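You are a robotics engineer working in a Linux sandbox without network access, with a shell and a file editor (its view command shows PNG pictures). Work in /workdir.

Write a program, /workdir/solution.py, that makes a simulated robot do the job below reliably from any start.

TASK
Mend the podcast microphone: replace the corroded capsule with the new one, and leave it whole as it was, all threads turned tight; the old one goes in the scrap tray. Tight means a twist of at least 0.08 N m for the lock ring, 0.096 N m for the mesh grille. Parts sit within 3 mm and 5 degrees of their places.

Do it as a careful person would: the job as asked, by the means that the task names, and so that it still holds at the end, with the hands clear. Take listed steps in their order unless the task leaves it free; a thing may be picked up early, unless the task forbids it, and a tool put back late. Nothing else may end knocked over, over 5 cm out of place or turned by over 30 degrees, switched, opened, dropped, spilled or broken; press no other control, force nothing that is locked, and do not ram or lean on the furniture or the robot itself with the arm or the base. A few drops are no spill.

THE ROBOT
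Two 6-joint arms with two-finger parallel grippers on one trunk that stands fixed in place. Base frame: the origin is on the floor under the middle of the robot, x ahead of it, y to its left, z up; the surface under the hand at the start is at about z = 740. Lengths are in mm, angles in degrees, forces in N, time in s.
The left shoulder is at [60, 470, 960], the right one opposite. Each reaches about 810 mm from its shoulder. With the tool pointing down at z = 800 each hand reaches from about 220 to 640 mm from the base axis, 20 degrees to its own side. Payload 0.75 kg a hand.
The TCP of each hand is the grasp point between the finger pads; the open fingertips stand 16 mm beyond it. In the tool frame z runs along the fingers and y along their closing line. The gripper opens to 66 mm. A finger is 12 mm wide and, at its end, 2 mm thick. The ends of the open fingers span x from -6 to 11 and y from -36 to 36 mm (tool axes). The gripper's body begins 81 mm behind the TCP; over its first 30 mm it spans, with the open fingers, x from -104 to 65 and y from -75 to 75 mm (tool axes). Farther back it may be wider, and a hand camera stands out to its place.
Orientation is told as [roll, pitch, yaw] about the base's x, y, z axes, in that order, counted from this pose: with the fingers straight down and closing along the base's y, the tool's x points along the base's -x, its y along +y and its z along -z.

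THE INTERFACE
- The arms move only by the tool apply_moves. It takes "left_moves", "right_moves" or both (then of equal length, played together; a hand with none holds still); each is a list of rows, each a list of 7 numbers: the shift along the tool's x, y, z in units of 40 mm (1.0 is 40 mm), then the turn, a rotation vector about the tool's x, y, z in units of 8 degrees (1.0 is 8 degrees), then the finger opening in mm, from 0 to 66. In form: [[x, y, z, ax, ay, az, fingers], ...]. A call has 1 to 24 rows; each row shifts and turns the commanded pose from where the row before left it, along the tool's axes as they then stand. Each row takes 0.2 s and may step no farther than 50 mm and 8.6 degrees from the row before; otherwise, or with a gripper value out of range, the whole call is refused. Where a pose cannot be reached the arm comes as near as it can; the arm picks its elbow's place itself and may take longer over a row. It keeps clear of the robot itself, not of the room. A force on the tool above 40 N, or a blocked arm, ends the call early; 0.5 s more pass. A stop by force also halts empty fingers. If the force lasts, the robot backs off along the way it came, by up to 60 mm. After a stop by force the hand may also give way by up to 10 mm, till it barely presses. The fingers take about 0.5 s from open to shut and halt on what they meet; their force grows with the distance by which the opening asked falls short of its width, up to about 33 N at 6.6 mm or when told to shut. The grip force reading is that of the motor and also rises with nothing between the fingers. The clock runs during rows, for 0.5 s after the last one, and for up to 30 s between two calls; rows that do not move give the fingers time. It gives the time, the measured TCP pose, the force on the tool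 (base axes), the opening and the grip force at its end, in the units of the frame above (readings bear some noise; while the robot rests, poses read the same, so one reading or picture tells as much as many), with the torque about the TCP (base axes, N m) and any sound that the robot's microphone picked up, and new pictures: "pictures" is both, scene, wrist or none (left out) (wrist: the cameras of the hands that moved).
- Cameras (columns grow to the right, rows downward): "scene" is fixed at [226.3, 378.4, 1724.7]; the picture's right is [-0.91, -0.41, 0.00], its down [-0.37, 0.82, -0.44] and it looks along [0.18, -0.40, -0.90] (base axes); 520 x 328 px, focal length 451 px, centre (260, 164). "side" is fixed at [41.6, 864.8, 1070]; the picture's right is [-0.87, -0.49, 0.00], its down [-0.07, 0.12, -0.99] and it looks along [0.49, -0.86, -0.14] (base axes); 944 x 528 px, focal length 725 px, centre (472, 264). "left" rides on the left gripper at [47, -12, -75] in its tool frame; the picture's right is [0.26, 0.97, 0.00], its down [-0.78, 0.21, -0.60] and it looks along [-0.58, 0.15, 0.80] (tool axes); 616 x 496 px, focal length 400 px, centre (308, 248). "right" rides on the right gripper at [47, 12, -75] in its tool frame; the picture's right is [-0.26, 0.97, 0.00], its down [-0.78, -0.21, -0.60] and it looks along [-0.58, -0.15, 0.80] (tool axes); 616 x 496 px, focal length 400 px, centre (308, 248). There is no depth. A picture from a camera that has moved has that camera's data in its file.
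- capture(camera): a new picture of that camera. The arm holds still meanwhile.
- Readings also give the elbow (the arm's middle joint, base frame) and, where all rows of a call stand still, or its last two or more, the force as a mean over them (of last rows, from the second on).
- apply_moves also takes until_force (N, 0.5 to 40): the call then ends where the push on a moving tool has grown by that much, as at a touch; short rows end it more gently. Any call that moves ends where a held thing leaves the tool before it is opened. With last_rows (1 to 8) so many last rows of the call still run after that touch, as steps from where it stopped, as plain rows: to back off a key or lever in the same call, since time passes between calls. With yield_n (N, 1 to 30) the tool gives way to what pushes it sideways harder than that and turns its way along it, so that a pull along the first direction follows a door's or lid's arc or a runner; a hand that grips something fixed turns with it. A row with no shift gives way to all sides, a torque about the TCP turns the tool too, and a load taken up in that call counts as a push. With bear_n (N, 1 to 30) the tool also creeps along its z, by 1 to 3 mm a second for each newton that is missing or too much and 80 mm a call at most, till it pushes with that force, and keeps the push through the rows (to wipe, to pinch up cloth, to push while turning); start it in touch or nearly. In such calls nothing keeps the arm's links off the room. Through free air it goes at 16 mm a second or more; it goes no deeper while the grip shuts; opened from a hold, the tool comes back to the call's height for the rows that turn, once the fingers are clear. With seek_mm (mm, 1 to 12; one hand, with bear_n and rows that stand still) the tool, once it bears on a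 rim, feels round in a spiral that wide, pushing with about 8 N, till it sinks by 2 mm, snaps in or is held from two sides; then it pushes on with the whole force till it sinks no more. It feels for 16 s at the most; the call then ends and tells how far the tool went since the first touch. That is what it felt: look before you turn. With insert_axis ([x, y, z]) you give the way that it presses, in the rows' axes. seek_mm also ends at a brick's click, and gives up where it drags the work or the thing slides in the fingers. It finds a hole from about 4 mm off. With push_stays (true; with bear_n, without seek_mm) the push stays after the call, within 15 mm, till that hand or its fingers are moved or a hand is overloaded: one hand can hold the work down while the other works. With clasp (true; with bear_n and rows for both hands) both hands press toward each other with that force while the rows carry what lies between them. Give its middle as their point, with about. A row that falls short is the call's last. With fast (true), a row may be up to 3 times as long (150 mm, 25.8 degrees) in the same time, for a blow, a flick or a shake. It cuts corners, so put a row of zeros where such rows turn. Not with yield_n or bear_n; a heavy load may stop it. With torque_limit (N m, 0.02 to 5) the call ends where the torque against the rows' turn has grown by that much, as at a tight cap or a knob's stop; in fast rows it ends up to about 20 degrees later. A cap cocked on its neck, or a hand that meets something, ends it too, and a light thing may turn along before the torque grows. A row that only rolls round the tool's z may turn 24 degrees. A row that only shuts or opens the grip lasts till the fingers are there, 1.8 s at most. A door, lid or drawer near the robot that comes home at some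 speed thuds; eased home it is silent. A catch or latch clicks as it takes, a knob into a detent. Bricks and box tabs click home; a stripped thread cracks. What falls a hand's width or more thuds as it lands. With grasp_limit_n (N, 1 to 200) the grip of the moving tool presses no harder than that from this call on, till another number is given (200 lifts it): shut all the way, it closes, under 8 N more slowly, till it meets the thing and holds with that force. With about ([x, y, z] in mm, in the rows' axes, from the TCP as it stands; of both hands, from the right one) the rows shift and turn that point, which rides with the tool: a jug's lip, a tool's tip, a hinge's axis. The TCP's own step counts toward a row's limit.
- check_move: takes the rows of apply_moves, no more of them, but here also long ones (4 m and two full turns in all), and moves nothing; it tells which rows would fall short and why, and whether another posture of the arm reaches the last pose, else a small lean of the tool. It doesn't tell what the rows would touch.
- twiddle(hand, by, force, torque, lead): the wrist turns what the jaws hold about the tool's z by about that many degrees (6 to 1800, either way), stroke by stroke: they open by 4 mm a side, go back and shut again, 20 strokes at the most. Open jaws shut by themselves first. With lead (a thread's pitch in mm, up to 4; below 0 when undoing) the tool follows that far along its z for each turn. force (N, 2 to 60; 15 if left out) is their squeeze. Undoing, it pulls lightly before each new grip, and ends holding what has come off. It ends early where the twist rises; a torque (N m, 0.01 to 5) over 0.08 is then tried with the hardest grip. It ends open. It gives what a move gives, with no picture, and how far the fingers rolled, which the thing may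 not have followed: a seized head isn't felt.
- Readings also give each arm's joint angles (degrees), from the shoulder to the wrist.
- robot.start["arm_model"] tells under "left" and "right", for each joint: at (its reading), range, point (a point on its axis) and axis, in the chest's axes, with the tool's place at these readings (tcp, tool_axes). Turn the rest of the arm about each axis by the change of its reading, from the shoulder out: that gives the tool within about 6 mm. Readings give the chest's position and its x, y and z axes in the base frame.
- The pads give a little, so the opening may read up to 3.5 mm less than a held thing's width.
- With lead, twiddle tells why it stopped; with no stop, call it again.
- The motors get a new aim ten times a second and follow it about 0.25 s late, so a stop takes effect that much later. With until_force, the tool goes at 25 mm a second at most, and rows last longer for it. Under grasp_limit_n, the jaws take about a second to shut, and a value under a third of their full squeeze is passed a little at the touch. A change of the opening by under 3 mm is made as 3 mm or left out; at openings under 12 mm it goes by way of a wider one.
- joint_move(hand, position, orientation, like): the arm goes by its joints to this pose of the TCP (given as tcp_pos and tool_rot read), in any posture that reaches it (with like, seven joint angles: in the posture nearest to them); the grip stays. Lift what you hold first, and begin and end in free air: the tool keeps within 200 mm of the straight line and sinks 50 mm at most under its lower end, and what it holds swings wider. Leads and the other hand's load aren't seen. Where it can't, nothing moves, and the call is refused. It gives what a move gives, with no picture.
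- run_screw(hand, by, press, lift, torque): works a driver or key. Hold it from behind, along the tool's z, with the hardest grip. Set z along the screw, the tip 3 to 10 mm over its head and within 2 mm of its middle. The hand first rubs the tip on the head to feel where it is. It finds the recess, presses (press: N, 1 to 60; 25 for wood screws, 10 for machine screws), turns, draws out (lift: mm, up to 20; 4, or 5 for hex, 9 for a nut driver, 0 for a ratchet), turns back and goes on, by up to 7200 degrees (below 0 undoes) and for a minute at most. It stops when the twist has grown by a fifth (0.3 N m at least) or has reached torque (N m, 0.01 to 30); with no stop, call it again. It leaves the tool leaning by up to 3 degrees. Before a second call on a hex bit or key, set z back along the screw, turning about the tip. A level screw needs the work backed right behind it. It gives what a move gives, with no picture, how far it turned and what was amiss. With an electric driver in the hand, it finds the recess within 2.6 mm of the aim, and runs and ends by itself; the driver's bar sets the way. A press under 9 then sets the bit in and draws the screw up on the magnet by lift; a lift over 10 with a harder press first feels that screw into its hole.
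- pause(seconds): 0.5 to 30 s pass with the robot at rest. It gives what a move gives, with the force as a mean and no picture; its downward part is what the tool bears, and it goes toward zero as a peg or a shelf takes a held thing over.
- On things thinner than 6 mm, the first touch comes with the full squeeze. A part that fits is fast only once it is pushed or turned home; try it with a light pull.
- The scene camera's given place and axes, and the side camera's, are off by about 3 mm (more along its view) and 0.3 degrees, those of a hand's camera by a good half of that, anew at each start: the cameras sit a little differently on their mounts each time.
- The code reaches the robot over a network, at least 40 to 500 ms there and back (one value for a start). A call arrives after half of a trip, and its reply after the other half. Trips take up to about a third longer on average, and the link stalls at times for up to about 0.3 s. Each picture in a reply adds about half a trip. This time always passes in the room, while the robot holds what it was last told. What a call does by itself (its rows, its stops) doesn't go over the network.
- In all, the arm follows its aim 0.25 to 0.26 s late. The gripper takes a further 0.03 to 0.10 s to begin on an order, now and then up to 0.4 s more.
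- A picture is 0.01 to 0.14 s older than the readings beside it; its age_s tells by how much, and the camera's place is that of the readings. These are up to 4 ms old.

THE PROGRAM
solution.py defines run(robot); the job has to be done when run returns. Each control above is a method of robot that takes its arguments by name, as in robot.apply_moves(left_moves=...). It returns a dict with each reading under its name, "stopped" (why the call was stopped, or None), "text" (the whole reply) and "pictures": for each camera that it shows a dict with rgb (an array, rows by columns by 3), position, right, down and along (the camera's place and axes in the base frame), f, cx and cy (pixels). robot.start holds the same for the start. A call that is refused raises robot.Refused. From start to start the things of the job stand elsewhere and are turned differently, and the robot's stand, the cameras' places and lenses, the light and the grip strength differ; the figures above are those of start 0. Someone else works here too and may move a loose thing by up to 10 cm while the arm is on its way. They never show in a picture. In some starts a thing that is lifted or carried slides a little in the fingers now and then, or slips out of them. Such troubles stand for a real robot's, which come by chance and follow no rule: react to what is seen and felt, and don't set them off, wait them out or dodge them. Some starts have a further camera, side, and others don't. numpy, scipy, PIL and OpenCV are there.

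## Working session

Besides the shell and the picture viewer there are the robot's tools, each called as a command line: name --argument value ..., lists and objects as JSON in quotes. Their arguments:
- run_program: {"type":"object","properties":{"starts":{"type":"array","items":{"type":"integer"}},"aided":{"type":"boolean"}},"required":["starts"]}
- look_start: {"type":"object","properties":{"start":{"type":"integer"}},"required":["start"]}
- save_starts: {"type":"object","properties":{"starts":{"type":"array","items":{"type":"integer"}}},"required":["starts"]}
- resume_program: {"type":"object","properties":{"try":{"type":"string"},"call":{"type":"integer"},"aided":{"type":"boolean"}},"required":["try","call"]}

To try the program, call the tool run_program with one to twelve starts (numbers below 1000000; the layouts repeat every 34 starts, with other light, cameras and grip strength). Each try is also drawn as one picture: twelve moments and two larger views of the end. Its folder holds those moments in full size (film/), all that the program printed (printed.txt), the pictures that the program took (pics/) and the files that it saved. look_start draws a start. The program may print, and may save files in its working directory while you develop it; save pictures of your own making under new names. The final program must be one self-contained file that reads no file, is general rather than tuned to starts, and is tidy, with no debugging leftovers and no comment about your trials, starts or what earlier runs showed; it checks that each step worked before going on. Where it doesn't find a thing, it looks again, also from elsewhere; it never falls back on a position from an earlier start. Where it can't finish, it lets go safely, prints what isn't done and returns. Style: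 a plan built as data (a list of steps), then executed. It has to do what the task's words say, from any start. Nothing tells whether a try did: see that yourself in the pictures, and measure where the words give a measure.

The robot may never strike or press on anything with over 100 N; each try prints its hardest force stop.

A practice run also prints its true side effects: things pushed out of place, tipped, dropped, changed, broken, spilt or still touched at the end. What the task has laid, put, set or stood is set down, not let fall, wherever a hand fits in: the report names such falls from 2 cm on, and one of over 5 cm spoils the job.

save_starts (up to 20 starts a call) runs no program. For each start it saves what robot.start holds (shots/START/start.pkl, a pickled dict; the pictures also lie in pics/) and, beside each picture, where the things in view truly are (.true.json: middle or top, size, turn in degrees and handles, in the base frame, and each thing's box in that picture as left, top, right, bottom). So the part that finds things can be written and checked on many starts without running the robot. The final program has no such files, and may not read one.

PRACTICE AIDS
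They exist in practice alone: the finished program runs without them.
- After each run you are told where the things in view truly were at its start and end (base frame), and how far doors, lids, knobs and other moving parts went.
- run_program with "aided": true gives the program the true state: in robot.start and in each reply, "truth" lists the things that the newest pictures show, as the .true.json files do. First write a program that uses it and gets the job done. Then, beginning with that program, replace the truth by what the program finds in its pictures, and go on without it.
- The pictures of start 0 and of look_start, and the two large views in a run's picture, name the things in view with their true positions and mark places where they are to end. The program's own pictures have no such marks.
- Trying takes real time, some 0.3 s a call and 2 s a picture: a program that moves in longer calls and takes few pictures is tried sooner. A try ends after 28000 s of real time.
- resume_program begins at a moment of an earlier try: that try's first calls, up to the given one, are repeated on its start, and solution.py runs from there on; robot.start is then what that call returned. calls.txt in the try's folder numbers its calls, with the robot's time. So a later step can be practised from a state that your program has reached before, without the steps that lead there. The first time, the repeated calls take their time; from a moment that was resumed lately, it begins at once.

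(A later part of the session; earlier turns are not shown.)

run_program --starts '[1032,1033,1034,1035,1036,1037,1038,1039,1040,1041,1042]'

```text
start 1032: the program ran to its end; ended at 1028 s after 619 calls; force stops 0; side effects: none; picture: runs/057_start1032/film.png
truly, at the start (base frame, mm): podcast microphone middle [401.0, 90.0, 796.0], turned -122.0 degrees; new capsule middle [361.0, -160.0, 755.0], turned 68.0 degrees; foam windscreen middle [401.0, 90.0, 876.0], turned -122.0 degrees; mesh grille middle [401.0, 90.0, 864.0], turned -122.0 degrees; scrap tray top [457.0, -106.0, 744.0], turned 177.0 degrees; capsule holder middle [362.0, -90.0, 746.0], turned 90.0 degrees; scrap tray middle [457.0, -106.0, 753.0], turned 177.0 degrees; black keycap middle [362.0, 406.0, 745.0], turned -84.0 degrees; orange keycap middle [422.0, 406.0, 745.0], turned -99.0 degrees
truly, at the end (base frame, mm): podcast microphone middle [400.0, 91.0, 796.0], turned -123.0 degrees; new capsule middle [401.0, 91.0, 859.0], turned 164.0 degrees; foam windscreen middle [400.0, 92.0, 876.0], turned -123.0 degrees; mesh grille middle [400.0, 91.0, 864.0], turned 14.0 degrees; corroded capsule middle [464.0, -111.0, 759.0], turned -164.0 degrees; scrap tray top [457.0, -106.0, 744.0], turned 177.0 degrees; red keycap middle [362.0, 510.0, 745.0], turned -94.0 degrees; red plug middle [408.0, -515.0, 745.0], turned 90.0 degrees; purple keycap middle [362.0, 458.0, 745.0], turned -92.0 degrees; white keycap middle [422.0, 510.0, 745.0], turned -99.0 degrees; red plug middle [408.0, -475.0, 745.0], turned 90.0 degrees; keypad case middle [462.0, 660.0, 757.0], turned -90.0 degrees; blue keycap middle [422.0, 458.0, 745.0], turned -84.0 degrees; black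 keycap middle [362.0, 406.0, 745.0], turned -84.0 degrees; yellow keycap middle [482.0, 510.0, 745.0], turned -92.0 degrees; orange keycap middle [422.0, 406.0, 745.0], turned -99.0 degrees
Trying again, because the new capsule has slipped from the fingers.
The microphone is mended.

start 1033: the program ran to its end; ended at 885 s after 528 calls; force stops 0; side effects: none; picture: runs/057_start1033/film.png
truly, at the start (base frame, mm): podcast microphone middle [432.0, 87.0, 796.0], turned -143.0 degrees; new capsule middle [420.0, -92.0, 755.0], turned -38.0 degrees; foam windscreen middle [432.0, 87.0, 876.0], turned -143.0 degrees; mesh grille middle [432.0, 87.0, 864.0], turned -143.0 degrees; scrap tray top [502.0, -70.0, 744.0], turned -90.0 degrees; capsule holder middle [362.0, -40.0, 746.0], turned 90.0 degrees; scrap tray middle [502.0, -70.0, 753.0], turned -90.0 degrees; black keycap middle [362.0, 456.0, 745.0], turned -84.0 degrees; orange keycap middle [422.0, 456.0, 745.0], turned -99.0 degrees; leaflet middle [711.0, 138.0, 873.0], turned -79.0 degrees; purple keycap middle [362.0, 508.0, 745.0], turned -92.0 degrees; jog wheel middle [542.0, 450.0, 748.0], turned 90.0 degrees; blue keycap middle [422.0, 508.0, 745.0], turned -84.0 degrees; green keycap middle [482.0, 508.0, 745.0], turned -90.0 degrees
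truly, at the end (base frame, mm): podcast microphone middle [431.0, 88.0, 796.0], turned -144.0 degrees; new capsule middle [431.0, 88.0, 859.0], turned -34.0 degrees; foam windscreen middle [431.0, 88.0, 876.0], turned -145.0 degrees; mesh grille middle [431.0, 88.0, 864.0], turned 19.0 degrees; corroded capsule middle [511.0, -76.0, 759.0], turned 174.0 degrees; scrap tray top [502.0, -70.0, 744.0], turned -90.0 degrees; red keycap middle [362.0, 560.0, 745.0], turned -94.0 degrees; purple keycap middle [362.0, 508.0, 745.0], turned -92.0 degrees; white keycap middle [422.0, 560.0, 745.0], turned -99.0 degrees; black keycap middle [362.0, 456.0, 745.0], turned -84.0 degrees; blue keycap middle [422.0, 508.0, 745.0], turned -84.0 degrees; red plug middle [408.0, -465.0, 745.0], turned 90.0 degrees; orange keycap middle [422.0, 456.0, 745.0], turned -99.0 degrees; yellow keycap middle [482.0, 560.0, 745.0], turned -92.0 degrees; red plug middle [408.0, -425.0, 745.0], turned 90.0 degrees; keypad case middle [462.0, 710.0, 757.0], turned -90.0 degrees
The microphone is mended.

start 1034: the program ran to its end; ended at 793 s after 500 calls; force stops 0; side effects: none; picture: runs/057_start1034/film.png
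truly, at the start (base frame, mm): podcast microphone middle [453.0, 207.0, 796.0], turned -91.0 degrees; new capsule middle [343.0, 126.0, 755.0], turned 4.0 degrees; foam windscreen middle [453.0, 207.0, 876.0], turned -91.0 degrees; mesh grille middle [453.0, 207.0, 864.0], turned -91.0 degrees; scrap tray top [552.0, 30.0, 744.0], turned -90.0 degrees; capsule holder middle [412.0, 60.0, 746.0], turned 90.0 degrees; scrap tray middle [552.0, 30.0, 753.0], turned -90.0 degrees; black keycap middle [412.0, 556.0, 745.0], turned -84.0 degrees
truly, at the end (base frame, mm): podcast microphone middle [452.0, 207.0, 796.0], turned -91.0 degrees; new capsule middle [452.0, 207.0, 859.0], turned 20.0 degrees; foam windscreen middle [453.0, 207.0, 876.0], turned -89.0 degrees; mesh grille middle [452.0, 207.0, 864.0], turned 81.0 degrees; corroded capsule middle [560.0, 24.0, 759.0], turned -99.0 degrees; scrap tray top [552.0, 30.0, 744.0], turned -90.0 degrees; purple keycap middle [412.0, 608.0, 745.0], turned -92.0 degrees; black keycap middle [412.0, 556.0, 745.0], turned -84.0 degrees; red keycap middle [412.0, 660.0, 745.0], turned -94.0 degrees; blue keycap middle [472.0, 608.0, 745.0], turned -84.0 degrees; orange keycap middle [472.0, 556.0, 745.0], turned -99.0 degrees; white keycap middle [472.0, 660.0, 745.0], turned -99.0 degrees; green keycap middle [532.0, 608.0, 745.0], turned -90.0 degrees; yellow keycap middle [532.0, 660.0, 745.0], turned -92.0 degrees; red plug middle [458.0, -365.0, 745.0], turned 90.0 degrees; jog wheel middle [592.0, 550.0, 748.0], turned 90.0 degrees
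The microphone is mended.

start 1035: the program ran to its end; ended at 915 s after 551 calls; force stops 0; side effects: none; picture: runs/057_start1035/film.png
truly, at the start (base frame, mm): podcast microphone middle [352.0, 32.0, 796.0], turned -142.0 degrees; new capsule middle [394.0, -81.0, 755.0], turned 22.0 degrees; foam windscreen middle [352.0, 32.0, 876.0], turned -142.0 degrees; mesh grille middle [352.0, 32.0, 864.0], turned -142.0 degrees; scrap tray top [529.0, -51.0, 744.0], turned 46.0 degrees; capsule holder middle [362.0, -140.0, 746.0], turned 90.0 degrees; scrap tray middle [529.0, -51.0, 753.0], turned 46.0 degrees; black keycap middle [362.0, 356.0, 745.0], turned -84.0 degrees; orange keycap middle [422.0, 356.0, 745.0], turned -99.0 degrees; purple keycap middle [362.0, 408.0, 745.0], turned -92.0 degrees; blue keycap middle [422.0, 408.0, 745.0], turned -84.0 degrees; jog wheel middle [542.0, 350.0, 748.0], turned 90.0 degrees; green keycap middle [482.0, 408.0, 745.0], turned -90.0 degrees; white keycap middle [422.0, 460.0, 745.0], turned -99.0 degrees; yellow keycap middle [482.0, 460.0, 745.0], turned -92.0 degrees
truly, at the end (base frame, mm): podcast microphone middle [353.0, 32.0, 796.0], turned -142.0 degrees; new capsule middle [353.0, 32.0, 859.0], turned -1.0 degrees; foam windscreen middle [352.0, 32.0, 876.0], turned -139.0 degrees; mesh grille middle [353.0, 32.0, 864.0], turned 45.0 degrees; corroded capsule middle [534.0, -53.0, 759.0], turned 159.0 degrees; scrap tray top [530.0, -50.0, 744.0], turned 46.0 degrees; red plug middle [408.0, -565.0, 745.0], turned 90.0 degrees; red plug middle [408.0, -525.0, 745.0], turned 90.0 degrees; red keycap middle [362.0, 460.0, 745.0], turned -94.0 degrees; keypad case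 middle [462.0, 610.0, 757.0], turned -90.0 degrees; white keycap middle [422.0, 460.0, 745.0], turned -99.0 degrees; purple keycap middle [362.0, 408.0, 745.0], turned -92.0 degrees; blue keycap middle [422.0, 408.0, 745.0], turned -84.0 degrees; yellow keycap middle [482.0, 460.0, 745.0], turned -92.0 degrees; red patch lead middle [524.0, -545.0, 742.0]; black keycap middle [362.0, 356.0, 745.0], turned -84.0 degrees
The microphone is mended.

start 1036: the program ran to its end; ended at 919 s after 548 calls; force stops 0; side effects: none; picture: runs/057_start1036/film.png
truly, at the start (base frame, mm): podcast microphone middle [477.0, 94.0, 796.0], turned -130.0 degrees; new capsule middle [362.0, 72.0, 755.0], turned 24.0 degrees; foam windscreen middle [477.0, 94.0, 876.0], turned -130.0 degrees; mesh grille middle [477.0, 94.0, 864.0], turned -130.0 degrees; scrap tray top [502.0, -70.0, 744.0], turned -90.0 degrees; capsule holder middle [362.0, -40.0, 746.0], turned 90.0 degrees; scrap tray middle [502.0, -70.0, 753.0], turned -90.0 degrees; black keycap middle [362.0, 456.0, 745.0], turned -84.0 degrees; orange keycap middle [422.0, 456.0, 745.0], turned -99.0 degrees; jog wheel middle [542.0, 450.0, 748.0], turned 90.0 degrees; purple keycap middle [362.0, 508.0, 745.0], turned -92.0 degrees; blue keycap middle [422.0, 508.0, 745.0], turned -84.0 degrees; leaflet middle [746.0, 66.0, 873.0], turned -84.0 degrees; green keycap middle [482.0, 508.0, 745.0], turned -90.0 degrees
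truly, at the end (base frame, mm): podcast microphone middle [466.0, 104.0, 796.0], turned -131.0 degrees; new capsule middle [466.0, 104.0, 859.0], turned 81.0 degrees; foam windscreen middle [467.0, 104.0, 876.0], turned 172.0 degrees; mesh grille middle [466.0, 104.0, 864.0], turned 52.0 degrees; corroded capsule middle [507.0, -69.0, 759.0], turned -174.0 degrees; scrap tray top [502.0, -70.0, 744.0], turned -90.0 degrees; red keycap middle [362.0, 560.0, 745.0], turned -94.0 degrees; purple keycap middle [362.0, 508.0, 745.0], turned -92.0 degrees; white keycap middle [422.0, 560.0, 745.0], turned -99.0 degrees; black keycap middle [362.0, 456.0, 745.0], turned -84.0 degrees; blue keycap middle [422.0, 508.0, 745.0], turned -84.0 degrees; red plug middle [408.0, -465.0, 745.0], turned 90.0 degrees; orange keycap middle [422.0, 456.0, 745.0], turned -99.0 degrees; yellow keycap middle [482.0, 560.0, 745.0], turned -92.0 degrees; keypad case middle [462.0, 710.0, 757.0], turned -90.0 degrees; green keycap middle [482.0, 508.0, 745.0], turned -90.0 degrees
The microphone is mended.

start 1037: the program ran to its end; ended at 968 s after 575 calls; force stops 0; side effects: none; picture: runs/057_start1037/film.png
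truly, at the start (base frame, mm): podcast microphone middle [504.0, 89.0, 796.0], turned -107.0 degrees; new capsule middle [346.0, 68.0, 755.0], turned 27.0 degrees; foam windscreen middle [504.0, 89.0, 876.0], turned -107.0 degrees; mesh grille middle [504.0, 89.0, 864.0], turned -107.0 degrees; scrap tray top [486.0, -65.0, 744.0], turned 0.0 degrees; capsule holder middle [362.0, -90.0, 746.0], turned 90.0 degrees; scrap tray middle [486.0, -65.0, 753.0], turned 0.0 degrees; black keycap middle [362.0, 406.0, 745.0], turned -84.0 degrees; orange keycap middle [422.0, 406.0, 745.0], turned -99.0 degrees; purple keycap middle [362.0, 458.0, 745.0], turned -92.0 degrees; blue keycap middle [422.0, 458.0, 745.0], turned -84.0 degrees; jog wheel middle [542.0, 400.0, 748.0], turned 90.0 degrees; green keycap middle [482.0, 458.0, 745.0], turned -90.0 degrees; red keycap middle [362.0, 510.0, 745.0], turned -94.0 degrees; white keycap middle [422.0, 510.0, 745.0], turned -99.0 degrees
truly, at the end (base frame, mm): podcast microphone middle [495.0, 97.0, 796.0], turned -121.0 degrees; new capsule middle [495.0, 97.0, 859.0], turned 23.0 degrees; foam windscreen middle [495.0, 97.0, 876.0], turned -104.0 degrees; mesh grille middle [495.0, 97.0, 864.0], turned 67.0 degrees; corroded capsule middle [482.0, -68.0, 759.0], turned -103.0 degrees; scrap tray top [486.0, -65.0, 744.0], turned 0.0 degrees; red keycap middle [362.0, 510.0, 745.0], turned -94.0 degrees; red plug middle [408.0, -515.0, 745.0], turned 90.0 degrees; purple keycap middle [362.0, 458.0, 745.0], turned -92.0 degrees; white keycap middle [422.0, 510.0, 745.0], turned -99.0 degrees; red plug middle [408.0, -475.0, 745.0], turned 90.0 degrees; keypad case middle [462.0, 660.0, 757.0], turned -90.0 degrees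; blue keycap middle [422.0, 458.0, 745.0], turned -84.0 degrees; black keycap middle [362.0, 406.0, 745.0], turned -84.0 degrees; yellow keycap middle [482.0, 510.0, 745.0], turned -92.0 degrees; orange keycap middle [422.0, 406.0, 745.0], turned -99.0 degrees
The microphone is mended.

start 1038: the program ran to its end; ended at 1035 s after 570 calls; force stops 0; side effects: none; picture: runs/057_start1038/film.png
truly, at the start (base frame, mm): podcast microphone middle [394.0, 92.0, 796.0], turned -121.0 degrees; new capsule middle [280.0, -195.0, 755.0], turned 55.0 degrees; foam windscreen middle [394.0, 92.0, 876.0], turned -121.0 degrees; mesh grille middle [394.0, 92.0, 864.0], turned -121.0 degrees; scrap tray top [514.0, -85.0, 744.0], turned -48.0 degrees; capsule holder middle [362.0, -140.0, 746.0], turned 90.0 degrees; scrap tray middle [514.0, -85.0, 753.0], turned -48.0 degrees; black keycap middle [362.0, 356.0, 745.0], turned -84.0 degrees; orange keycap middle [422.0, 356.0, 745.0], turned -99.0 degrees; purple keycap middle [362.0, 408.0, 745.0], turned -92.0 degrees; blue keycap middle [422.0, 408.0, 745.0], turned -84.0 degrees
truly, at the end (base frame, mm): podcast microphone middle [394.0, 92.0, 796.0], turned -122.0 degrees; new capsule middle [393.0, 92.0, 859.0], turned 86.0 degrees; foam windscreen middle [394.0, 93.0, 876.0], turned -126.0 degrees; mesh grille middle [394.0, 92.0, 864.0], turned 39.0 degrees; corroded capsule middle [520.0, -85.0, 759.0], turned -158.0 degrees; scrap tray top [515.0, -84.0, 744.0], turned -48.0 degrees; red plug middle [408.0, -565.0, 745.0], turned 90.0 degrees; red plug middle [408.0, -525.0, 745.0], turned 90.0 degrees; red keycap middle [362.0, 460.0, 745.0], turned -94.0 degrees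; keypad case middle [462.0, 610.0, 757.0], turned -90.0 degrees; white keycap middle [422.0, 460.0, 745.0], turned -99.0 degrees; purple keycap middle [362.0, 408.0, 745.0], turned -92.0 degrees; blue keycap middle [422.0, 408.0, 745.0], turned -84.0 degrees; yellow keycap middle [482.0, 460.0, 745.0], turned -92.0 degrees; black keycap middle [362.0, 356.0, 745.0], turned -84.0 degrees; red patch lead middle [524.0, -545.0, 742.0]
The microphone is mended.

start 1039: the program ran to its end; ended at 941 s after 527 calls; force stops 0; side effects: none; picture: runs/057_start1039/film.png
truly, at the start (base frame, mm): podcast microphone middle [519.0, 141.0, 796.0], turned -140.0 degrees; new capsule middle [397.0, 31.0, 755.0], turned -179.0 degrees; foam windscreen middle [519.0, 141.0, 876.0], turned -140.0 degrees; mesh grille middle [519.0, 141.0, 864.0], turned -140.0 degrees; scrap tray top [497.0, -62.0, 744.0], turned -91.0 degrees; capsule holder middle [412.0, -90.0, 746.0], turned 90.0 degrees; scrap tray middle [497.0, -62.0, 753.0], turned -91.0 degrees
truly, at the end (base frame, mm): podcast microphone middle [498.0, 155.0, 796.0], turned -142.0 degrees; new capsule middle [498.0, 154.0, 859.0], turned 158.0 degrees; foam windscreen middle [498.0, 155.0, 876.0], turned -139.0 degrees; mesh grille middle [498.0, 155.0, 864.0], turned 54.0 degrees; corroded capsule middle [502.0, -68.0, 759.0], turned -141.0 degrees; scrap tray top [497.0, -62.0, 744.0], turned -91.0 degrees; red keycap middle [412.0, 510.0, 745.0], turned -94.0 degrees; red plug middle [458.0, -515.0, 745.0], turned 90.0 degrees; purple keycap middle [412.0, 458.0, 745.0], turned -92.0 degrees; white keycap middle [472.0, 510.0, 745.0], turned -99.0 degrees; red plug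 middle [458.0, -475.0, 745.0], turned 90.0 degrees; black keycap middle [412.0, 406.0, 745.0], turned -84.0 degrees; blue keycap middle [472.0, 458.0, 745.0], turned -84.0 degrees; keypad case middle [512.0, 660.0, 757.0], turned -90.0 degrees; yellow keycap middle [532.0, 510.0, 745.0], turned -92.0 degrees; orange keycap middle [472.0, 406.0, 745.0], turned -99.0 degrees
The microphone is mended.

start 1040: the program ran to its end; ended at 1067 s after 581 calls; force stops 0; side effects: none; picture: runs/057_start1040/film.png
truly, at the start (base frame, mm): podcast microphone middle [353.0, 63.0, 796.0], turned -104.0 degrees; new capsule middle [321.0, -61.0, 755.0], turned -46.0 degrees; foam windscreen middle [353.0, 63.0, 876.0], turned -104.0 degrees; mesh grille middle [353.0, 63.0, 864.0], turned -104.0 degrees; scrap tray top [542.0, 43.0, 744.0], turned -32.0 degrees; capsule holder middle [412.0, -90.0, 746.0], turned 90.0 degrees; scrap tray middle [542.0, 43.0, 753.0], turned -32.0 degrees; black keycap middle [412.0, 406.0, 745.0], turned -84.0 degrees; orange keycap middle [472.0, 406.0, 745.0], turned -99.0 degrees
truly, at the end (base frame, mm): podcast microphone middle [354.0, 62.0, 796.0], turned -105.0 degrees; new capsule middle [354.0, 62.0, 859.0], turned -90.0 degrees; foam windscreen middle [354.0, 62.0, 876.0], turned -107.0 degrees; mesh grille middle [354.0, 62.0, 864.0], turned 54.0 degrees; corroded capsule middle [552.0, 40.0, 759.0], turned -89.0 degrees; scrap tray top [542.0, 43.0, 744.0], turned -32.0 degrees; red keycap middle [412.0, 510.0, 745.0], turned -94.0 degrees; purple keycap middle [412.0, 458.0, 745.0], turned -92.0 degrees; red plug middle [458.0, -515.0, 745.0], turned 90.0 degrees; white keycap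 middle [472.0, 510.0, 745.0], turned -99.0 degrees; red plug middle [458.0, -475.0, 745.0], turned 90.0 degrees; black keycap middle [412.0, 406.0, 745.0], turned -84.0 degrees; blue keycap middle [472.0, 458.0, 745.0], turned -84.0 degrees; keypad case middle [512.0, 660.0, 757.0], turned -90.0 degrees; yellow keycap middle [532.0, 510.0, 745.0], turned -92.0 degrees; orange keycap middle [472.0, 406.0, 745.0], turned -99.0 degrees
Trying again, because the mesh grille has slipped from the fingers.
The microphone is mended.

start 1041: the program ran to its end; ended at 1180 s after 607 calls; force stops 0; side effects: none; picture: runs/057_start1041/film.png
truly, at the start (base frame, mm): podcast microphone middle [483.0, 104.0, 796.0], turned -33.0 degrees; new capsule middle [382.0, -184.0, 755.0], turned -69.0 degrees; foam windscreen middle [483.0, 104.0, 876.0], turned -33.0 degrees; mesh grille middle [483.0, 104.0, 864.0], turned -33.0 degrees; scrap tray top [556.0, -63.0, 744.0], turned 146.0 degrees; capsule holder middle [412.0, -90.0, 746.0], turned 90.0 degrees; black keycap middle [412.0, 406.0, 745.0], turned -84.0 degrees; scrap tray middle [556.0, -63.0, 753.0], turned 146.0 degrees; orange keycap middle [472.0, 406.0, 745.0], turned -99.0 degrees; purple keycap middle [412.0, 458.0, 745.0], turned -92.0 degrees
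truly, at the end (base frame, mm): podcast microphone middle [472.0, 114.0, 796.0], turned -33.0 degrees; new capsule middle [472.0, 115.0, 859.0], turned 16.0 degrees; foam windscreen middle [473.0, 114.0, 876.0], turned -141.0 degrees; mesh grille middle [472.0, 114.0, 864.0], turned 146.0 degrees; corroded capsule middle [563.0, -63.0, 759.0], turned 7.0 degrees; scrap tray top [556.0, -63.0, 744.0], turned 146.0 degrees; red keycap middle [412.0, 510.0, 745.0], turned -94.0 degrees; purple keycap middle [412.0, 458.0, 745.0], turned -92.0 degrees; red plug middle [458.0, -515.0, 745.0], turned 90.0 degrees; white keycap middle [472.0, 510.0, 745.0], turned -99.0 degrees; red plug middle [458.0, -475.0, 745.0], turned 90.0 degrees; black keycap middle [412.0, 406.0, 745.0], turned -84.0 degrees; blue keycap middle [472.0, 458.0, 745.0], turned -84.0 degrees; keypad case middle [512.0, 660.0, 757.0], turned -90.0 degrees; yellow keycap middle [532.0, 510.0, 745.0], turned -92.0 degrees; orange keycap middle [472.0, 406.0, 745.0], turned -99.0 degrees
The microphone is mended.

start 1042: the program ran to its end; ended at 848 s after 548 calls; force stops 0; side effects: none; picture: runs/057_start1042/film.png
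truly, at the start (base frame, mm): podcast microphone middle [375.0, 72.0, 796.0], turned -56.0 degrees; new capsule middle [497.0, 65.0, 755.0], turned 149.0 degrees; foam windscreen middle [375.0, 72.0, 876.0], turned -56.0 degrees; mesh grille middle [375.0, 72.0, 864.0], turned -56.0 degrees; scrap tray top [502.0, -120.0, 744.0], turned -90.0 degrees; capsule holder middle [362.0, -90.0, 746.0], turned 90.0 degrees; scrap tray middle [502.0, -120.0, 753.0], turned -90.0 degrees; black keycap middle [362.0, 406.0, 745.0], turned -84.0 degrees; red plug middle [408.0, -475.0, 745.0], turned 90.0 degrees
truly, at the end (base frame, mm): podcast microphone middle [375.0, 72.0, 796.0], turned -57.0 degrees; new capsule middle [375.0, 72.0, 859.0], turned 94.0 degrees; foam windscreen middle [375.0, 71.0, 876.0], turned -98.0 degrees; mesh grille middle [375.0, 72.0, 864.0], turned 110.0 degrees; corroded capsule middle [511.0, -121.0, 759.0], turned -99.0 degrees; scrap tray top [502.0, -120.0, 744.0], turned -90.0 degrees; red keycap middle [362.0, 510.0, 745.0], turned -94.0 degrees; purple keycap middle [362.0, 458.0, 745.0], turned -92.0 degrees; white keycap middle [422.0, 510.0, 745.0], turned -99.0 degrees; red plug middle [408.0, -515.0, 745.0], turned 90.0 degrees; red plug middle [408.0, -475.0, 745.0], turned 90.0 degrees; keypad case middle [462.0, 660.0, 757.0], turned -90.0 degrees; blue keycap middle [422.0, 458.0, 745.0], turned -84.0 degrees; black keycap middle [362.0, 406.0, 745.0], turned -84.0 degrees; yellow keycap middle [482.0, 510.0, 745.0], turned -92.0 degrees; orange keycap middle [422.0, 406.0, 745.0], turned -99.0 degrees
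The microphone is mended.
```

run_program --starts '[1043,1044,1045,1046,1047,1048,1049,1050,1051,1052,1053]'

```text
start 1043: the program ran to its end; ended at 911 s after 584 calls; force stops 0; side effects: none; picture: runs/058_start1043/film.png
truly, at the start (base frame, mm): podcast microphone middle [389.0, 91.0, 796.0], turned -124.0 degrees; new capsule middle [405.0, -126.0, 755.0], turned -72.0 degrees; foam windscreen middle [389.0, 91.0, 876.0], turned -124.0 degrees; mesh grille middle [389.0, 91.0, 864.0], turned -124.0 degrees; scrap tray top [502.0, -70.0, 744.0], turned -90.0 degrees; capsule holder middle [362.0, -40.0, 746.0], turned 90.0 degrees; scrap tray middle [502.0, -70.0, 753.0], turned -90.0 degrees; black keycap middle [362.0, 456.0, 745.0], turned -84.0 degrees; orange keycap middle [422.0, 456.0, 745.0], turned -99.0 degrees; purple keycap middle [362.0, 508.0, 745.0], turned -92.0 degrees; blue keycap middle [422.0, 508.0, 745.0], turned -84.0 degrees; jog wheel middle [542.0, 450.0, 748.0], turned 90.0 degrees; red plug middle [408.0, -425.0, 745.0], turned 90.0 degrees; green keycap middle [482.0, 508.0, 745.0], turned -90.0 degrees; red keycap middle [362.0, 560.0, 745.0], turned -94.0 degrees
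truly, at the end (base frame, mm): podcast microphone middle [388.0, 92.0, 796.0], turned -125.0 degrees; new capsule middle [389.0, 92.0, 859.0], turned -31.0 degrees; foam windscreen middle [389.0, 93.0, 876.0], turned -127.0 degrees; mesh grille middle [388.0, 92.0, 864.0], turned 53.0 degrees; corroded capsule middle [506.0, -75.0, 759.0], turned -164.0 degrees; scrap tray top [503.0, -70.0, 744.0], turned -90.0 degrees; red keycap middle [362.0, 560.0, 745.0], turned -94.0 degrees; purple keycap middle [362.0, 508.0, 745.0], turned -92.0 degrees; white keycap middle [422.0, 560.0, 745.0], turned -99.0 degrees; black keycap middle [362.0, 456.0, 745.0], turned -84.0 degrees; blue keycap middle [422.0, 508.0, 745.0], turned -84.0 degrees; orange keycap middle [422.0, 456.0, 745.0], turned -99.0 degrees; red plug middle [408.0, -465.0, 745.0], turned 90.0 degrees; yellow keycap middle [482.0, 560.0, 745.0], turned -92.0 degrees; green keycap middle [482.0, 508.0, 745.0], turned -90.0 degrees; keypad case middle [462.0, 710.0, 757.0], turned -90.0 degrees
The microphone is mended.

start 1044: the program ran to its end; ended at 1005 s after 498 calls; force stops 0; side effects: none; picture: runs/058_start1044/film.png
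truly, at the start (base frame, mm): podcast microphone middle [287.0, 60.0, 796.0], turned -63.0 degrees; new capsule middle [357.0, -155.0, 755.0], turned 151.0 degrees; foam windscreen middle [287.0, 60.0, 876.0], turned -63.0 degrees; mesh grille middle [287.0, 60.0, 864.0], turned -63.0 degrees; scrap tray top [441.0, 12.0, 744.0], turned -83.0 degrees; capsule holder middle [262.0, -90.0, 746.0], turned 90.0 degrees; scrap tray middle [441.0, 12.0, 753.0], turned -83.0 degrees; leaflet middle [609.0, 95.0, 873.0], turned -93.0 degrees; red plug middle [308.0, -475.0, 745.0], turned 90.0 degrees
truly, at the end (base frame, mm): podcast microphone middle [287.0, 60.0, 796.0], turned -64.0 degrees; new capsule middle [287.0, 60.0, 859.0], turned 124.0 degrees; foam windscreen middle [287.0, 61.0, 876.0], turned -60.0 degrees; mesh grille middle [287.0, 60.0, 864.0], turned 125.0 degrees; corroded capsule middle [447.0, 7.0, 759.0], turned -46.0 degrees; scrap tray top [441.0, 12.0, 744.0], turned -83.0 degrees; red plug middle [308.0, -515.0, 745.0], turned 90.0 degrees; red keycap middle [262.0, 510.0, 745.0], turned -94.0 degrees; keypad case middle [362.0, 660.0, 757.0], turned -90.0 degrees; white keycap middle [322.0, 510.0, 745.0], turned -99.0 degrees; red plug middle [308.0, -475.0, 745.0], turned 90.0 degrees; yellow keycap middle [382.0, 510.0, 745.0], turned -92.0 degrees; purple keycap middle [262.0, 458.0, 745.0], turned -92.0 degrees; blue keycap middle [322.0, 458.0, 745.0], turned -84.0 degrees; green keycap middle [382.0, 458.0, 745.0], turned -90.0 degrees; red patch lead middle [424.0, -495.0, 742.0]
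The microphone is mended.

start 1045: the program ran to its end; ended at 976 s after 525 calls; force stops 0; side effects: none; picture: runs/058_start1045/film.png
truly, at the start (base frame, mm): podcast microphone middle [381.0, 76.0, 796.0], turned -66.0 degrees; new capsule middle [505.0, 109.0, 755.0], turned -30.0 degrees; foam windscreen middle [381.0, 76.0, 876.0], turned -66.0 degrees; mesh grille middle [381.0, 76.0, 864.0], turned -66.0 degrees; scrap tray top [552.0, -70.0, 744.0], turned -90.0 degrees; capsule holder middle [412.0, -40.0, 746.0], turned 90.0 degrees; scrap tray middle [552.0, -70.0, 753.0], turned -90.0 degrees
truly, at the end (base frame, mm): podcast microphone middle [379.0, 78.0, 796.0], turned -68.0 degrees; new capsule middle [378.0, 78.0, 859.0], turned -6.0 degrees; foam windscreen middle [379.0, 77.0, 876.0], turned -61.0 degrees; mesh grille middle [379.0, 78.0, 864.0], turned 120.0 degrees; corroded capsule middle [559.0, -68.0, 759.0], turned -85.0 degrees; scrap tray top [552.0, -70.0, 744.0], turned -90.0 degrees; red keycap middle [412.0, 560.0, 745.0], turned -94.0 degrees; purple keycap middle [412.0, 508.0, 745.0], turned -92.0 degrees; black keycap middle [412.0, 456.0, 745.0], turned -84.0 degrees; white keycap middle [472.0, 560.0, 745.0], turned -99.0 degrees; blue keycap middle [472.0, 508.0, 745.0], turned -84.0 degrees; red plug middle [458.0, -465.0, 745.0], turned 90.0 degrees; orange keycap middle [472.0, 456.0, 745.0], turned -99.0 degrees; red plug middle [458.0, -425.0, 745.0], turned 90.0 degrees; yellow keycap middle [532.0, 560.0, 745.0], turned -92.0 degrees; keypad case middle [512.0, 710.0, 757.0], turned -90.0 degrees
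The microphone is mended.

start 1046: the program ran to its end; ended at 963 s after 506 calls; force stops 0; side effects: none; picture: runs/058_start1046/film.png
truly, at the start (base frame, mm): podcast microphone middle [487.0, 195.0, 796.0], turned -113.0 degrees; new capsule middle [330.0, 45.0, 755.0], turned -31.0 degrees; foam windscreen middle [487.0, 195.0, 876.0], turned -113.0 degrees; mesh grille middle [487.0, 195.0, 864.0], turned -113.0 degrees; scrap tray top [507.0, 48.0, 744.0], turned 10.0 degrees; capsule holder middle [412.0, 60.0, 746.0], turned 90.0 degrees; scrap tray middle [507.0, 48.0, 753.0], turned 10.0 degrees; red plug middle [458.0, -325.0, 745.0], turned 90.0 degrees; red plug middle [458.0, -365.0, 745.0], turned 90.0 degrees; black keycap middle [412.0, 556.0, 745.0], turned -84.0 degrees; orange keycap middle [472.0, 556.0, 745.0], turned -99.0 degrees
truly, at the end (base frame, mm): podcast microphone middle [487.0, 195.0, 796.0], turned -114.0 degrees; new capsule middle [487.0, 194.0, 859.0], turned 3.0 degrees; foam windscreen middle [487.0, 194.0, 876.0], turned -110.0 degrees; mesh grille middle [487.0, 195.0, 864.0], turned 57.0 degrees; corroded capsule middle [509.0, 41.0, 759.0], turned -123.0 degrees; scrap tray top [508.0, 47.0, 744.0], turned 10.0 degrees; purple keycap middle [412.0, 608.0, 745.0], turned -92.0 degrees; black keycap middle [412.0, 556.0, 745.0], turned -84.0 degrees; red keycap middle [412.0, 660.0, 745.0], turned -94.0 degrees; blue keycap middle [472.0, 608.0, 745.0], turned -84.0 degrees; orange keycap middle [472.0, 556.0, 745.0], turned -99.0 degrees; white keycap middle [472.0, 660.0, 745.0], turned -99.0 degrees; green keycap middle [532.0, 608.0, 745.0], turned -90.0 degrees; yellow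 keycap middle [532.0, 660.0, 745.0], turned -92.0 degrees; jog wheel middle [592.0, 550.0, 748.0], turned 90.0 degrees; keypad case middle [512.0, 810.0, 757.0], turned -90.0 degrees
The microphone is mended.

start 1047: the program ran to its end; ended at 774 s after 482 calls; force stops 0; side effects: none; picture: runs/058_start1047/film.png
truly, at the start (base frame, mm): podcast microphone middle [425.0, 224.0, 796.0], turned -50.0 degrees; new capsule middle [529.0, 177.0, 755.0], turned 85.0 degrees; foam windscreen middle [425.0, 224.0, 876.0], turned -50.0 degrees; mesh grille middle [425.0, 224.0, 864.0], turned -50.0 degrees; scrap tray top [551.0, 44.0, 744.0], turned -131.0 degrees; capsule holder middle [412.0, 10.0, 746.0], turned 90.0 degrees; black keycap middle [412.0, 506.0, 745.0], turned -84.0 degrees; orange keycap middle [472.0, 506.0, 745.0], turned -99.0 degrees; scrap tray middle [551.0, 44.0, 753.0], turned -131.0 degrees; purple keycap middle [412.0, 558.0, 745.0], turned -92.0 degrees; blue keycap middle [472.0, 558.0, 745.0], turned -84.0 degrees; jog wheel middle [592.0, 500.0, 748.0], turned 90.0 degrees; green keycap middle [532.0, 558.0, 745.0], turned -90.0 degrees; red keycap middle [412.0, 610.0, 745.0], turned -94.0 degrees; white keycap middle [472.0, 610.0, 745.0], turned -99.0 degrees; yellow keycap middle [532.0, 610.0, 745.0], turned -92.0 degrees
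truly, at the end (base frame, mm): podcast microphone middle [424.0, 225.0, 796.0], turned -50.0 degrees; new capsule middle [423.0, 225.0, 859.0], turned 82.0 degrees; foam windscreen middle [424.0, 226.0, 876.0], turned -47.0 degrees; mesh grille middle [424.0, 225.0, 864.0], turned 144.0 degrees; corroded capsule middle [551.0, 33.0, 759.0], turned -57.0 degrees; scrap tray top [551.0, 44.0, 744.0], turned -131.0 degrees; red keycap middle [412.0, 610.0, 745.0], turned -94.0 degrees; purple keycap middle [412.0, 558.0, 745.0], turned -92.0 degrees; black keycap middle [412.0, 506.0, 745.0], turned -84.0 degrees; white keycap middle [472.0, 610.0, 745.0], turned -99.0 degrees; blue keycap middle [472.0, 558.0, 745.0], turned -84.0 degrees; orange keycap middle [472.0, 506.0, 745.0], turned -99.0 degrees; yellow keycap middle [532.0, 610.0, 745.0], turned -92.0 degrees; green keycap middle [532.0, 558.0, 745.0], turned -90.0 degrees; keypad case middle [512.0, 760.0, 757.0], turned -90.0 degrees; jog wheel middle [592.0, 500.0, 748.0], turned 90.0 degrees
The microphone is mended.

start 1048: the program ran to its end; ended at 567 s after 274 calls; force stops 0; side effects: none; picture: runs/058_start1048/film.png
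truly, at the start (base frame, mm): podcast microphone middle [401.0, 138.0, 796.0], turned -97.0 degrees; new capsule middle [281.0, -146.0, 755.0], turned -102.0 degrees; foam windscreen middle [401.0, 138.0, 876.0], turned -97.0 degrees; mesh grille middle [401.0, 138.0, 864.0], turned -97.0 degrees; scrap tray top [406.0, -82.0, 744.0], turned 103.0 degrees; capsule holder middle [312.0, -90.0, 746.0], turned 90.0 degrees; scrap tray middle [406.0, -82.0, 753.0], turned 103.0 degrees; orange keycap middle [372.0, 406.0, 745.0], turned -99.0 degrees; jog wheel middle [492.0, 400.0, 748.0], turned 90.0 degrees; black keycap middle [312.0, 406.0, 745.0], turned -84.0 degrees; green keycap middle [432.0, 458.0, 745.0], turned -90.0 degrees; blue keycap middle [372.0, 458.0, 745.0], turned -84.0 degrees; leaflet middle [661.0, 123.0, 873.0], turned -103.0 degrees; purple keycap middle [312.0, 458.0, 745.0], turned -92.0 degrees; yellow keycap middle [432.0, 510.0, 745.0], turned -92.0 degrees; white keycap middle [372.0, 510.0, 745.0], turned -99.0 degrees
truly, at the end (base frame, mm): podcast microphone middle [341.0, 93.0, 775.0], turned -43.0 degrees; new capsule middle [281.0, -146.0, 755.0], turned -102.0 degrees; foam windscreen middle [377.0, 279.0, 769.0], turned -80.0 degrees; lock ring middle [295.0, 67.0, 757.0], turned -43.0 degrees; mesh grille middle [284.0, 231.0, 769.0], turned 110.0 degrees; corroded capsule middle [289.0, 64.0, 755.0], turned -42.0 degrees; scrap tray top [406.0, -82.0, 744.0], turned 103.0 degrees; red keycap middle [312.0, 510.0, 745.0], turned -94.0 degrees; red plug middle [358.0, -515.0, 745.0], turned 90.0 degrees; white keycap middle [372.0, 510.0, 745.0], turned -99.0 degrees; keypad case middle [412.0, 660.0, 757.0], turned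 -90.0 degrees; purple keycap middle [312.0, 458.0, 745.0], turned -92.0 degrees; red plug middle [358.0, -475.0, 745.0], turned 90.0 degrees; blue keycap middle [372.0, 458.0, 745.0], turned -84.0 degrees; yellow keycap middle [432.0, 510.0, 745.0], turned -92.0 degrees; black keycap middle [312.0, 406.0, 745.0], turned -84.0 degrees
Stopped, because the microphone is nowhere to be seen. Not done: unscrew the lock ring; set the lock ring aside; put the corroded capsule in the scrap tray; put the new capsule in; put the lock ring on; tighten the lock ring; put the mesh grille on; tighten the mesh grille; put the microphone back in its place; push the foam windscreen on; take the hands away.

start 1049: the program ran to its end; ended at 536 s after 262 calls; force stops 0; side effects: none; picture: runs/058_start1049/film.png
truly, at the start (base frame, mm): podcast microphone middle [562.0, 211.0, 796.0], turned -92.0 degrees; new capsule middle [403.0, -47.0, 755.0], turned 121.0 degrees; foam windscreen middle [562.0, 211.0, 876.0], turned -92.0 degrees; mesh grille middle [562.0, 211.0, 864.0], turned -92.0 degrees; scrap tray top [525.0, 21.0, 744.0], turned 167.0 degrees; capsule holder middle [412.0, 10.0, 746.0], turned 90.0 degrees; scrap tray middle [525.0, 21.0, 753.0], turned 167.0 degrees; red plug middle [458.0, -375.0, 745.0], turned 90.0 degrees
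truly, at the end (base frame, mm): podcast microphone middle [541.0, 289.0, 775.0], turned 71.0 degrees; new capsule middle [403.0, -47.0, 755.0], turned 121.0 degrees; foam windscreen middle [413.0, 163.0, 769.0], turned 4.0 degrees; lock ring middle [533.0, 341.0, 758.0], turned 71.0 degrees; mesh grille middle [383.0, 298.0, 761.0], turned 38.0 degrees; corroded capsule middle [532.0, 348.0, 755.0], turned 70.0 degrees; scrap tray top [525.0, 21.0, 744.0], turned 167.0 degrees; red keycap middle [412.0, 610.0, 745.0], turned -94.0 degrees; purple keycap middle [412.0, 558.0, 745.0], turned -92.0 degrees; black keycap middle [412.0, 506.0, 745.0], turned -84.0 degrees; white keycap middle [472.0, 610.0, 745.0], turned -99.0 degrees; blue keycap middle [472.0, 558.0, 745.0], turned -84.0 degrees; orange keycap middle [472.0, 506.0, 745.0], turned -99.0 degrees; red plug middle [458.0, -415.0, 745.0], turned 90.0 degrees; yellow keycap middle [532.0, 610.0, 745.0], turned -92.0 degrees; green keycap middle [532.0, 558.0, 745.0], turned -90.0 degrees
Stopped, because the microphone is nowhere to be seen. Not done: unscrew the lock ring; set the lock ring aside; put the corroded capsule in the scrap tray; put the new capsule in; put the lock ring on; tighten the lock ring; put the mesh grille on; tighten the mesh grille; put the microphone back in its place; push the foam windscreen on; take the hands away.

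start 1050: the program ran to its end; ended at 888 s after 573 calls; force stops 0; side effects: none; picture: runs/058_start1050/film.png
truly, at the start (base frame, mm): podcast microphone middle [481.0, 92.0, 796.0], turned -62.0 degrees; new capsule middle [327.0, -13.0, 755.0], turned -88.0 degrees; foam windscreen middle [481.0, 92.0, 876.0], turned -62.0 degrees; mesh grille middle [481.0, 92.0, 864.0], turned -62.0 degrees; scrap tray top [430.0, -188.0, 744.0], turned 24.0 degrees; capsule holder middle [412.0, -90.0, 746.0], turned 90.0 degrees; scrap tray middle [430.0, -188.0, 753.0], turned 24.0 degrees; black keycap middle [412.0, 406.0, 745.0], turned -84.0 degrees; orange keycap middle [472.0, 406.0, 745.0], turned -99.0 degrees; purple keycap middle [412.0, 458.0, 745.0], turned -92.0 degrees; blue keycap middle [472.0, 458.0, 745.0], turned -84.0 degrees; leaflet middle [721.0, 118.0, 873.0], turned -104.0 degrees
truly, at the end (base frame, mm): podcast microphone middle [462.0, 106.0, 796.0], turned -64.0 degrees; new capsule middle [462.0, 106.0, 859.0], turned -72.0 degrees; foam windscreen middle [463.0, 106.0, 876.0], turned -53.0 degrees; mesh grille middle [462.0, 106.0, 864.0], turned 111.0 degrees; corroded capsule middle [438.0, -181.0, 759.0], turned -117.0 degrees; scrap tray top [433.0, -186.0, 744.0], turned 24.0 degrees; red keycap middle [412.0, 510.0, 745.0], turned -94.0 degrees; purple keycap middle [412.0, 458.0, 745.0], turned -92.0 degrees; red plug middle [458.0, -515.0, 745.0], turned 90.0 degrees; white keycap middle [472.0, 510.0, 745.0], turned -99.0 degrees; red plug middle [458.0, -475.0, 745.0], turned 90.0 degrees; keypad case middle [512.0, 660.0, 757.0], turned -90.0 degrees; black keycap middle [412.0, 406.0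, 745.0], turned -84.0 degrees; blue keycap middle [472.0, 458.0, 745.0], turned -84.0 degrees; yellow keycap middle [532.0, 510.0, 745.0], turned -92.0 degrees; orange keycap middle [472.0, 406.0, 745.0], turned -99.0 degrees
The microphone is mended.

start 1051: the program ran to its end; ended at 999 s after 600 calls; force stops 0; side effects: none; picture: runs/058_start1051/film.png
truly, at the start (base frame, mm): podcast microphone middle [491.0, 137.0, 796.0], turned -97.0 degrees; new capsule middle [348.0, -54.0, 755.0], turned 65.0 degrees; foam windscreen middle [491.0, 137.0, 876.0], turned -97.0 degrees; mesh grille middle [491.0, 137.0, 864.0], turned -97.0 degrees; scrap tray top [552.0, -120.0, 744.0], turned -90.0 degrees; capsule holder middle [412.0, -90.0, 746.0], turned 90.0 degrees; black keycap middle [412.0, 406.0, 745.0], turned -84.0 degrees; scrap tray middle [552.0, -120.0, 753.0], turned -90.0 degrees; orange keycap middle [472.0, 406.0, 745.0], turned -99.0 degrees; purple keycap middle [412.0, 458.0, 745.0], turned -92.0 degrees; blue keycap middle [472.0, 458.0, 745.0], turned -84.0 degrees; jog wheel middle [592.0, 400.0, 748.0], turned 90.0 degrees; green keycap middle [532.0, 458.0, 745.0], turned -90.0 degrees; red keycap middle [412.0, 510.0, 745.0], turned -94.0 degrees; white keycap middle [472.0, 510.0, 745.0], turned -99.0 degrees; yellow keycap middle [532.0, 510.0, 745.0], turned -92.0 degrees
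truly, at the end (base frame, mm): podcast microphone middle [495.0, 128.0, 796.0], turned -98.0 degrees; new capsule middle [496.0, 128.0, 859.0], turned 135.0 degrees; foam windscreen middle [495.0, 128.0, 876.0], turned -123.0 degrees; mesh grille middle [495.0, 128.0, 864.0], turned 80.0 degrees; corroded capsule middle [560.0, -116.0, 759.0], turned -143.0 degrees; scrap tray top [553.0, -119.0, 744.0], turned -90.0 degrees; red keycap middle [412.0, 510.0, 745.0], turned -94.0 degrees; red plug middle [458.0, -515.0, 745.0], turned 90.0 degrees; purple keycap middle [412.0, 458.0, 745.0], turned -92.0 degrees; red plug middle [458.0, -475.0, 745.0], turned 90.0 degrees; white keycap middle [472.0, 510.0, 745.0], turned -99.0 degrees; black keycap middle [412.0, 406.0, 745.0], turned -84.0 degrees; blue keycap middle [472.0, 458.0, 745.0], turned -84.0 degrees; keypad case middle [512.0, 660.0, 757.0], turned -90.0 degrees; yellow keycap middle [532.0, 510.0, 745.0], turned -92.0 degrees; orange keycap middle [472.0, 406.0, 745.0], turned -99.0 degrees
The microphone is mended.

start 1052: the program ran to its end; ended at 1021 s after 617 calls; force stops 0; side effects: none; picture: runs/058_start1052/film.png
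truly, at the start (base frame, mm): podcast microphone middle [394.0, -17.0, 796.0], turned -89.0 degrees; new capsule middle [265.0, -56.0, 755.0], turned -136.0 degrees; foam windscreen middle [394.0, -17.0, 876.0], turned -89.0 degrees; mesh grille middle [394.0, -17.0, 864.0], turned -89.0 degrees; scrap tray top [452.0, -170.0, 744.0], turned -90.0 degrees; capsule holder middle [312.0, -140.0, 746.0], turned 90.0 degrees; scrap tray middle [452.0, -170.0, 753.0], turned -90.0 degrees; black keycap middle [312.0, 356.0, 745.0], turned -84.0 degrees; orange keycap middle [372.0, 356.0, 745.0], turned -99.0 degrees; leaflet middle [658.0, 83.0, 873.0], turned -79.0 degrees; red plug middle [358.0, -525.0, 745.0], turned 90.0 degrees; purple keycap middle [312.0, 408.0, 745.0], turned -92.0 degrees
truly, at the end (base frame, mm): podcast microphone middle [390.0, -6.0, 796.0], turned -88.0 degrees; new capsule middle [390.0, -6.0, 859.0], turned -119.0 degrees; foam windscreen middle [391.0, -6.0, 876.0], turned -92.0 degrees; mesh grille middle [390.0, -6.0, 864.0], turned 105.0 degrees; corroded capsule middle [458.0, -172.0, 759.0], turned -31.0 degrees; scrap tray top [452.0, -170.0, 744.0], turned -90.0 degrees; red plug middle [358.0, -565.0, 745.0], turned 90.0 degrees; red plug middle [358.0, -525.0, 745.0], turned 90.0 degrees; keypad case middle [412.0, 610.0, 757.0], turned -90.0 degrees; red keycap middle [312.0, 460.0, 745.0], turned -94.0 degrees; white keycap middle [372.0, 460.0, 745.0], turned -99.0 degrees; purple keycap middle [312.0, 408.0, 745.0], turned -92.0 degrees; yellow keycap middle [432.0, 460.0, 745.0], turned -92.0 degrees; red patch lead middle [474.0, -545.0, 742.0]; blue keycap middle [372.0, 408.0, 745.0], turned -84.0 degrees;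 green keycap middle [432.0, 408.0, 745.0], turned -90.0 degrees
The microphone is mended.

start 1053: the program ran to its end; ended at 1209 s after 592 calls; force stops 0; side effects: none; picture: runs/058_start1053/film.png
truly, at the start (base frame, mm): podcast microphone middle [475.0, 145.0, 796.0], turned -73.0 degrees; new capsule middle [606.0, 139.0, 755.0], turned 74.0 degrees; foam windscreen middle [475.0, 145.0, 876.0], turned -73.0 degrees; mesh grille middle [475.0, 145.0, 864.0], turned -73.0 degrees; scrap tray top [552.0, -20.0, 744.0], turned -90.0 degrees; capsule holder middle [412.0, 10.0, 746.0], turned 90.0 degrees; scrap tray middle [552.0, -20.0, 753.0], turned -90.0 degrees; black keycap middle [412.0, 506.0, 745.0], turned -84.0 degrees; orange keycap middle [472.0, 506.0, 745.0], turned -99.0 degrees; red plug middle [458.0, -375.0, 745.0], turned 90.0 degrees; purple keycap middle [412.0, 558.0, 745.0], turned -92.0 degrees
truly, at the end (base frame, mm): podcast microphone middle [474.0, 145.0, 796.0], turned -74.0 degrees; new capsule middle [474.0, 144.0, 859.0], turned 45.0 degrees; foam windscreen middle [474.0, 145.0, 876.0], turned -69.0 degrees; mesh grille middle [474.0, 145.0, 864.0], turned 97.0 degrees; corroded capsule middle [554.0, -14.0, 759.0], turned -82.0 degrees; scrap tray top [553.0, -19.0, 744.0], turned -90.0 degrees; purple keycap middle [412.0, 558.0, 745.0], turned -92.0 degrees; red keycap middle [412.0, 610.0, 745.0], turned -94.0 degrees; black keycap middle [412.0, 506.0, 745.0], turned -84.0 degrees; blue keycap middle [472.0, 558.0, 745.0], turned -84.0 degrees; white keycap middle [472.0, 610.0, 745.0], turned -99.0 degrees; orange keycap middle [472.0, 506.0, 745.0], turned -99.0 degrees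; green keycap middle [532.0, 558.0, 745.0], turned -90.0 degrees; yellow keycap middle [532.0, 610.0, 745.0], turned -92.0 degrees; red plug middle [458.0, -415.0, 745.0], turned 90.0 degrees; keypad case middle [512.0, 760.0, 757.0], turned -90.0 degrees
The microphone is mended.
```

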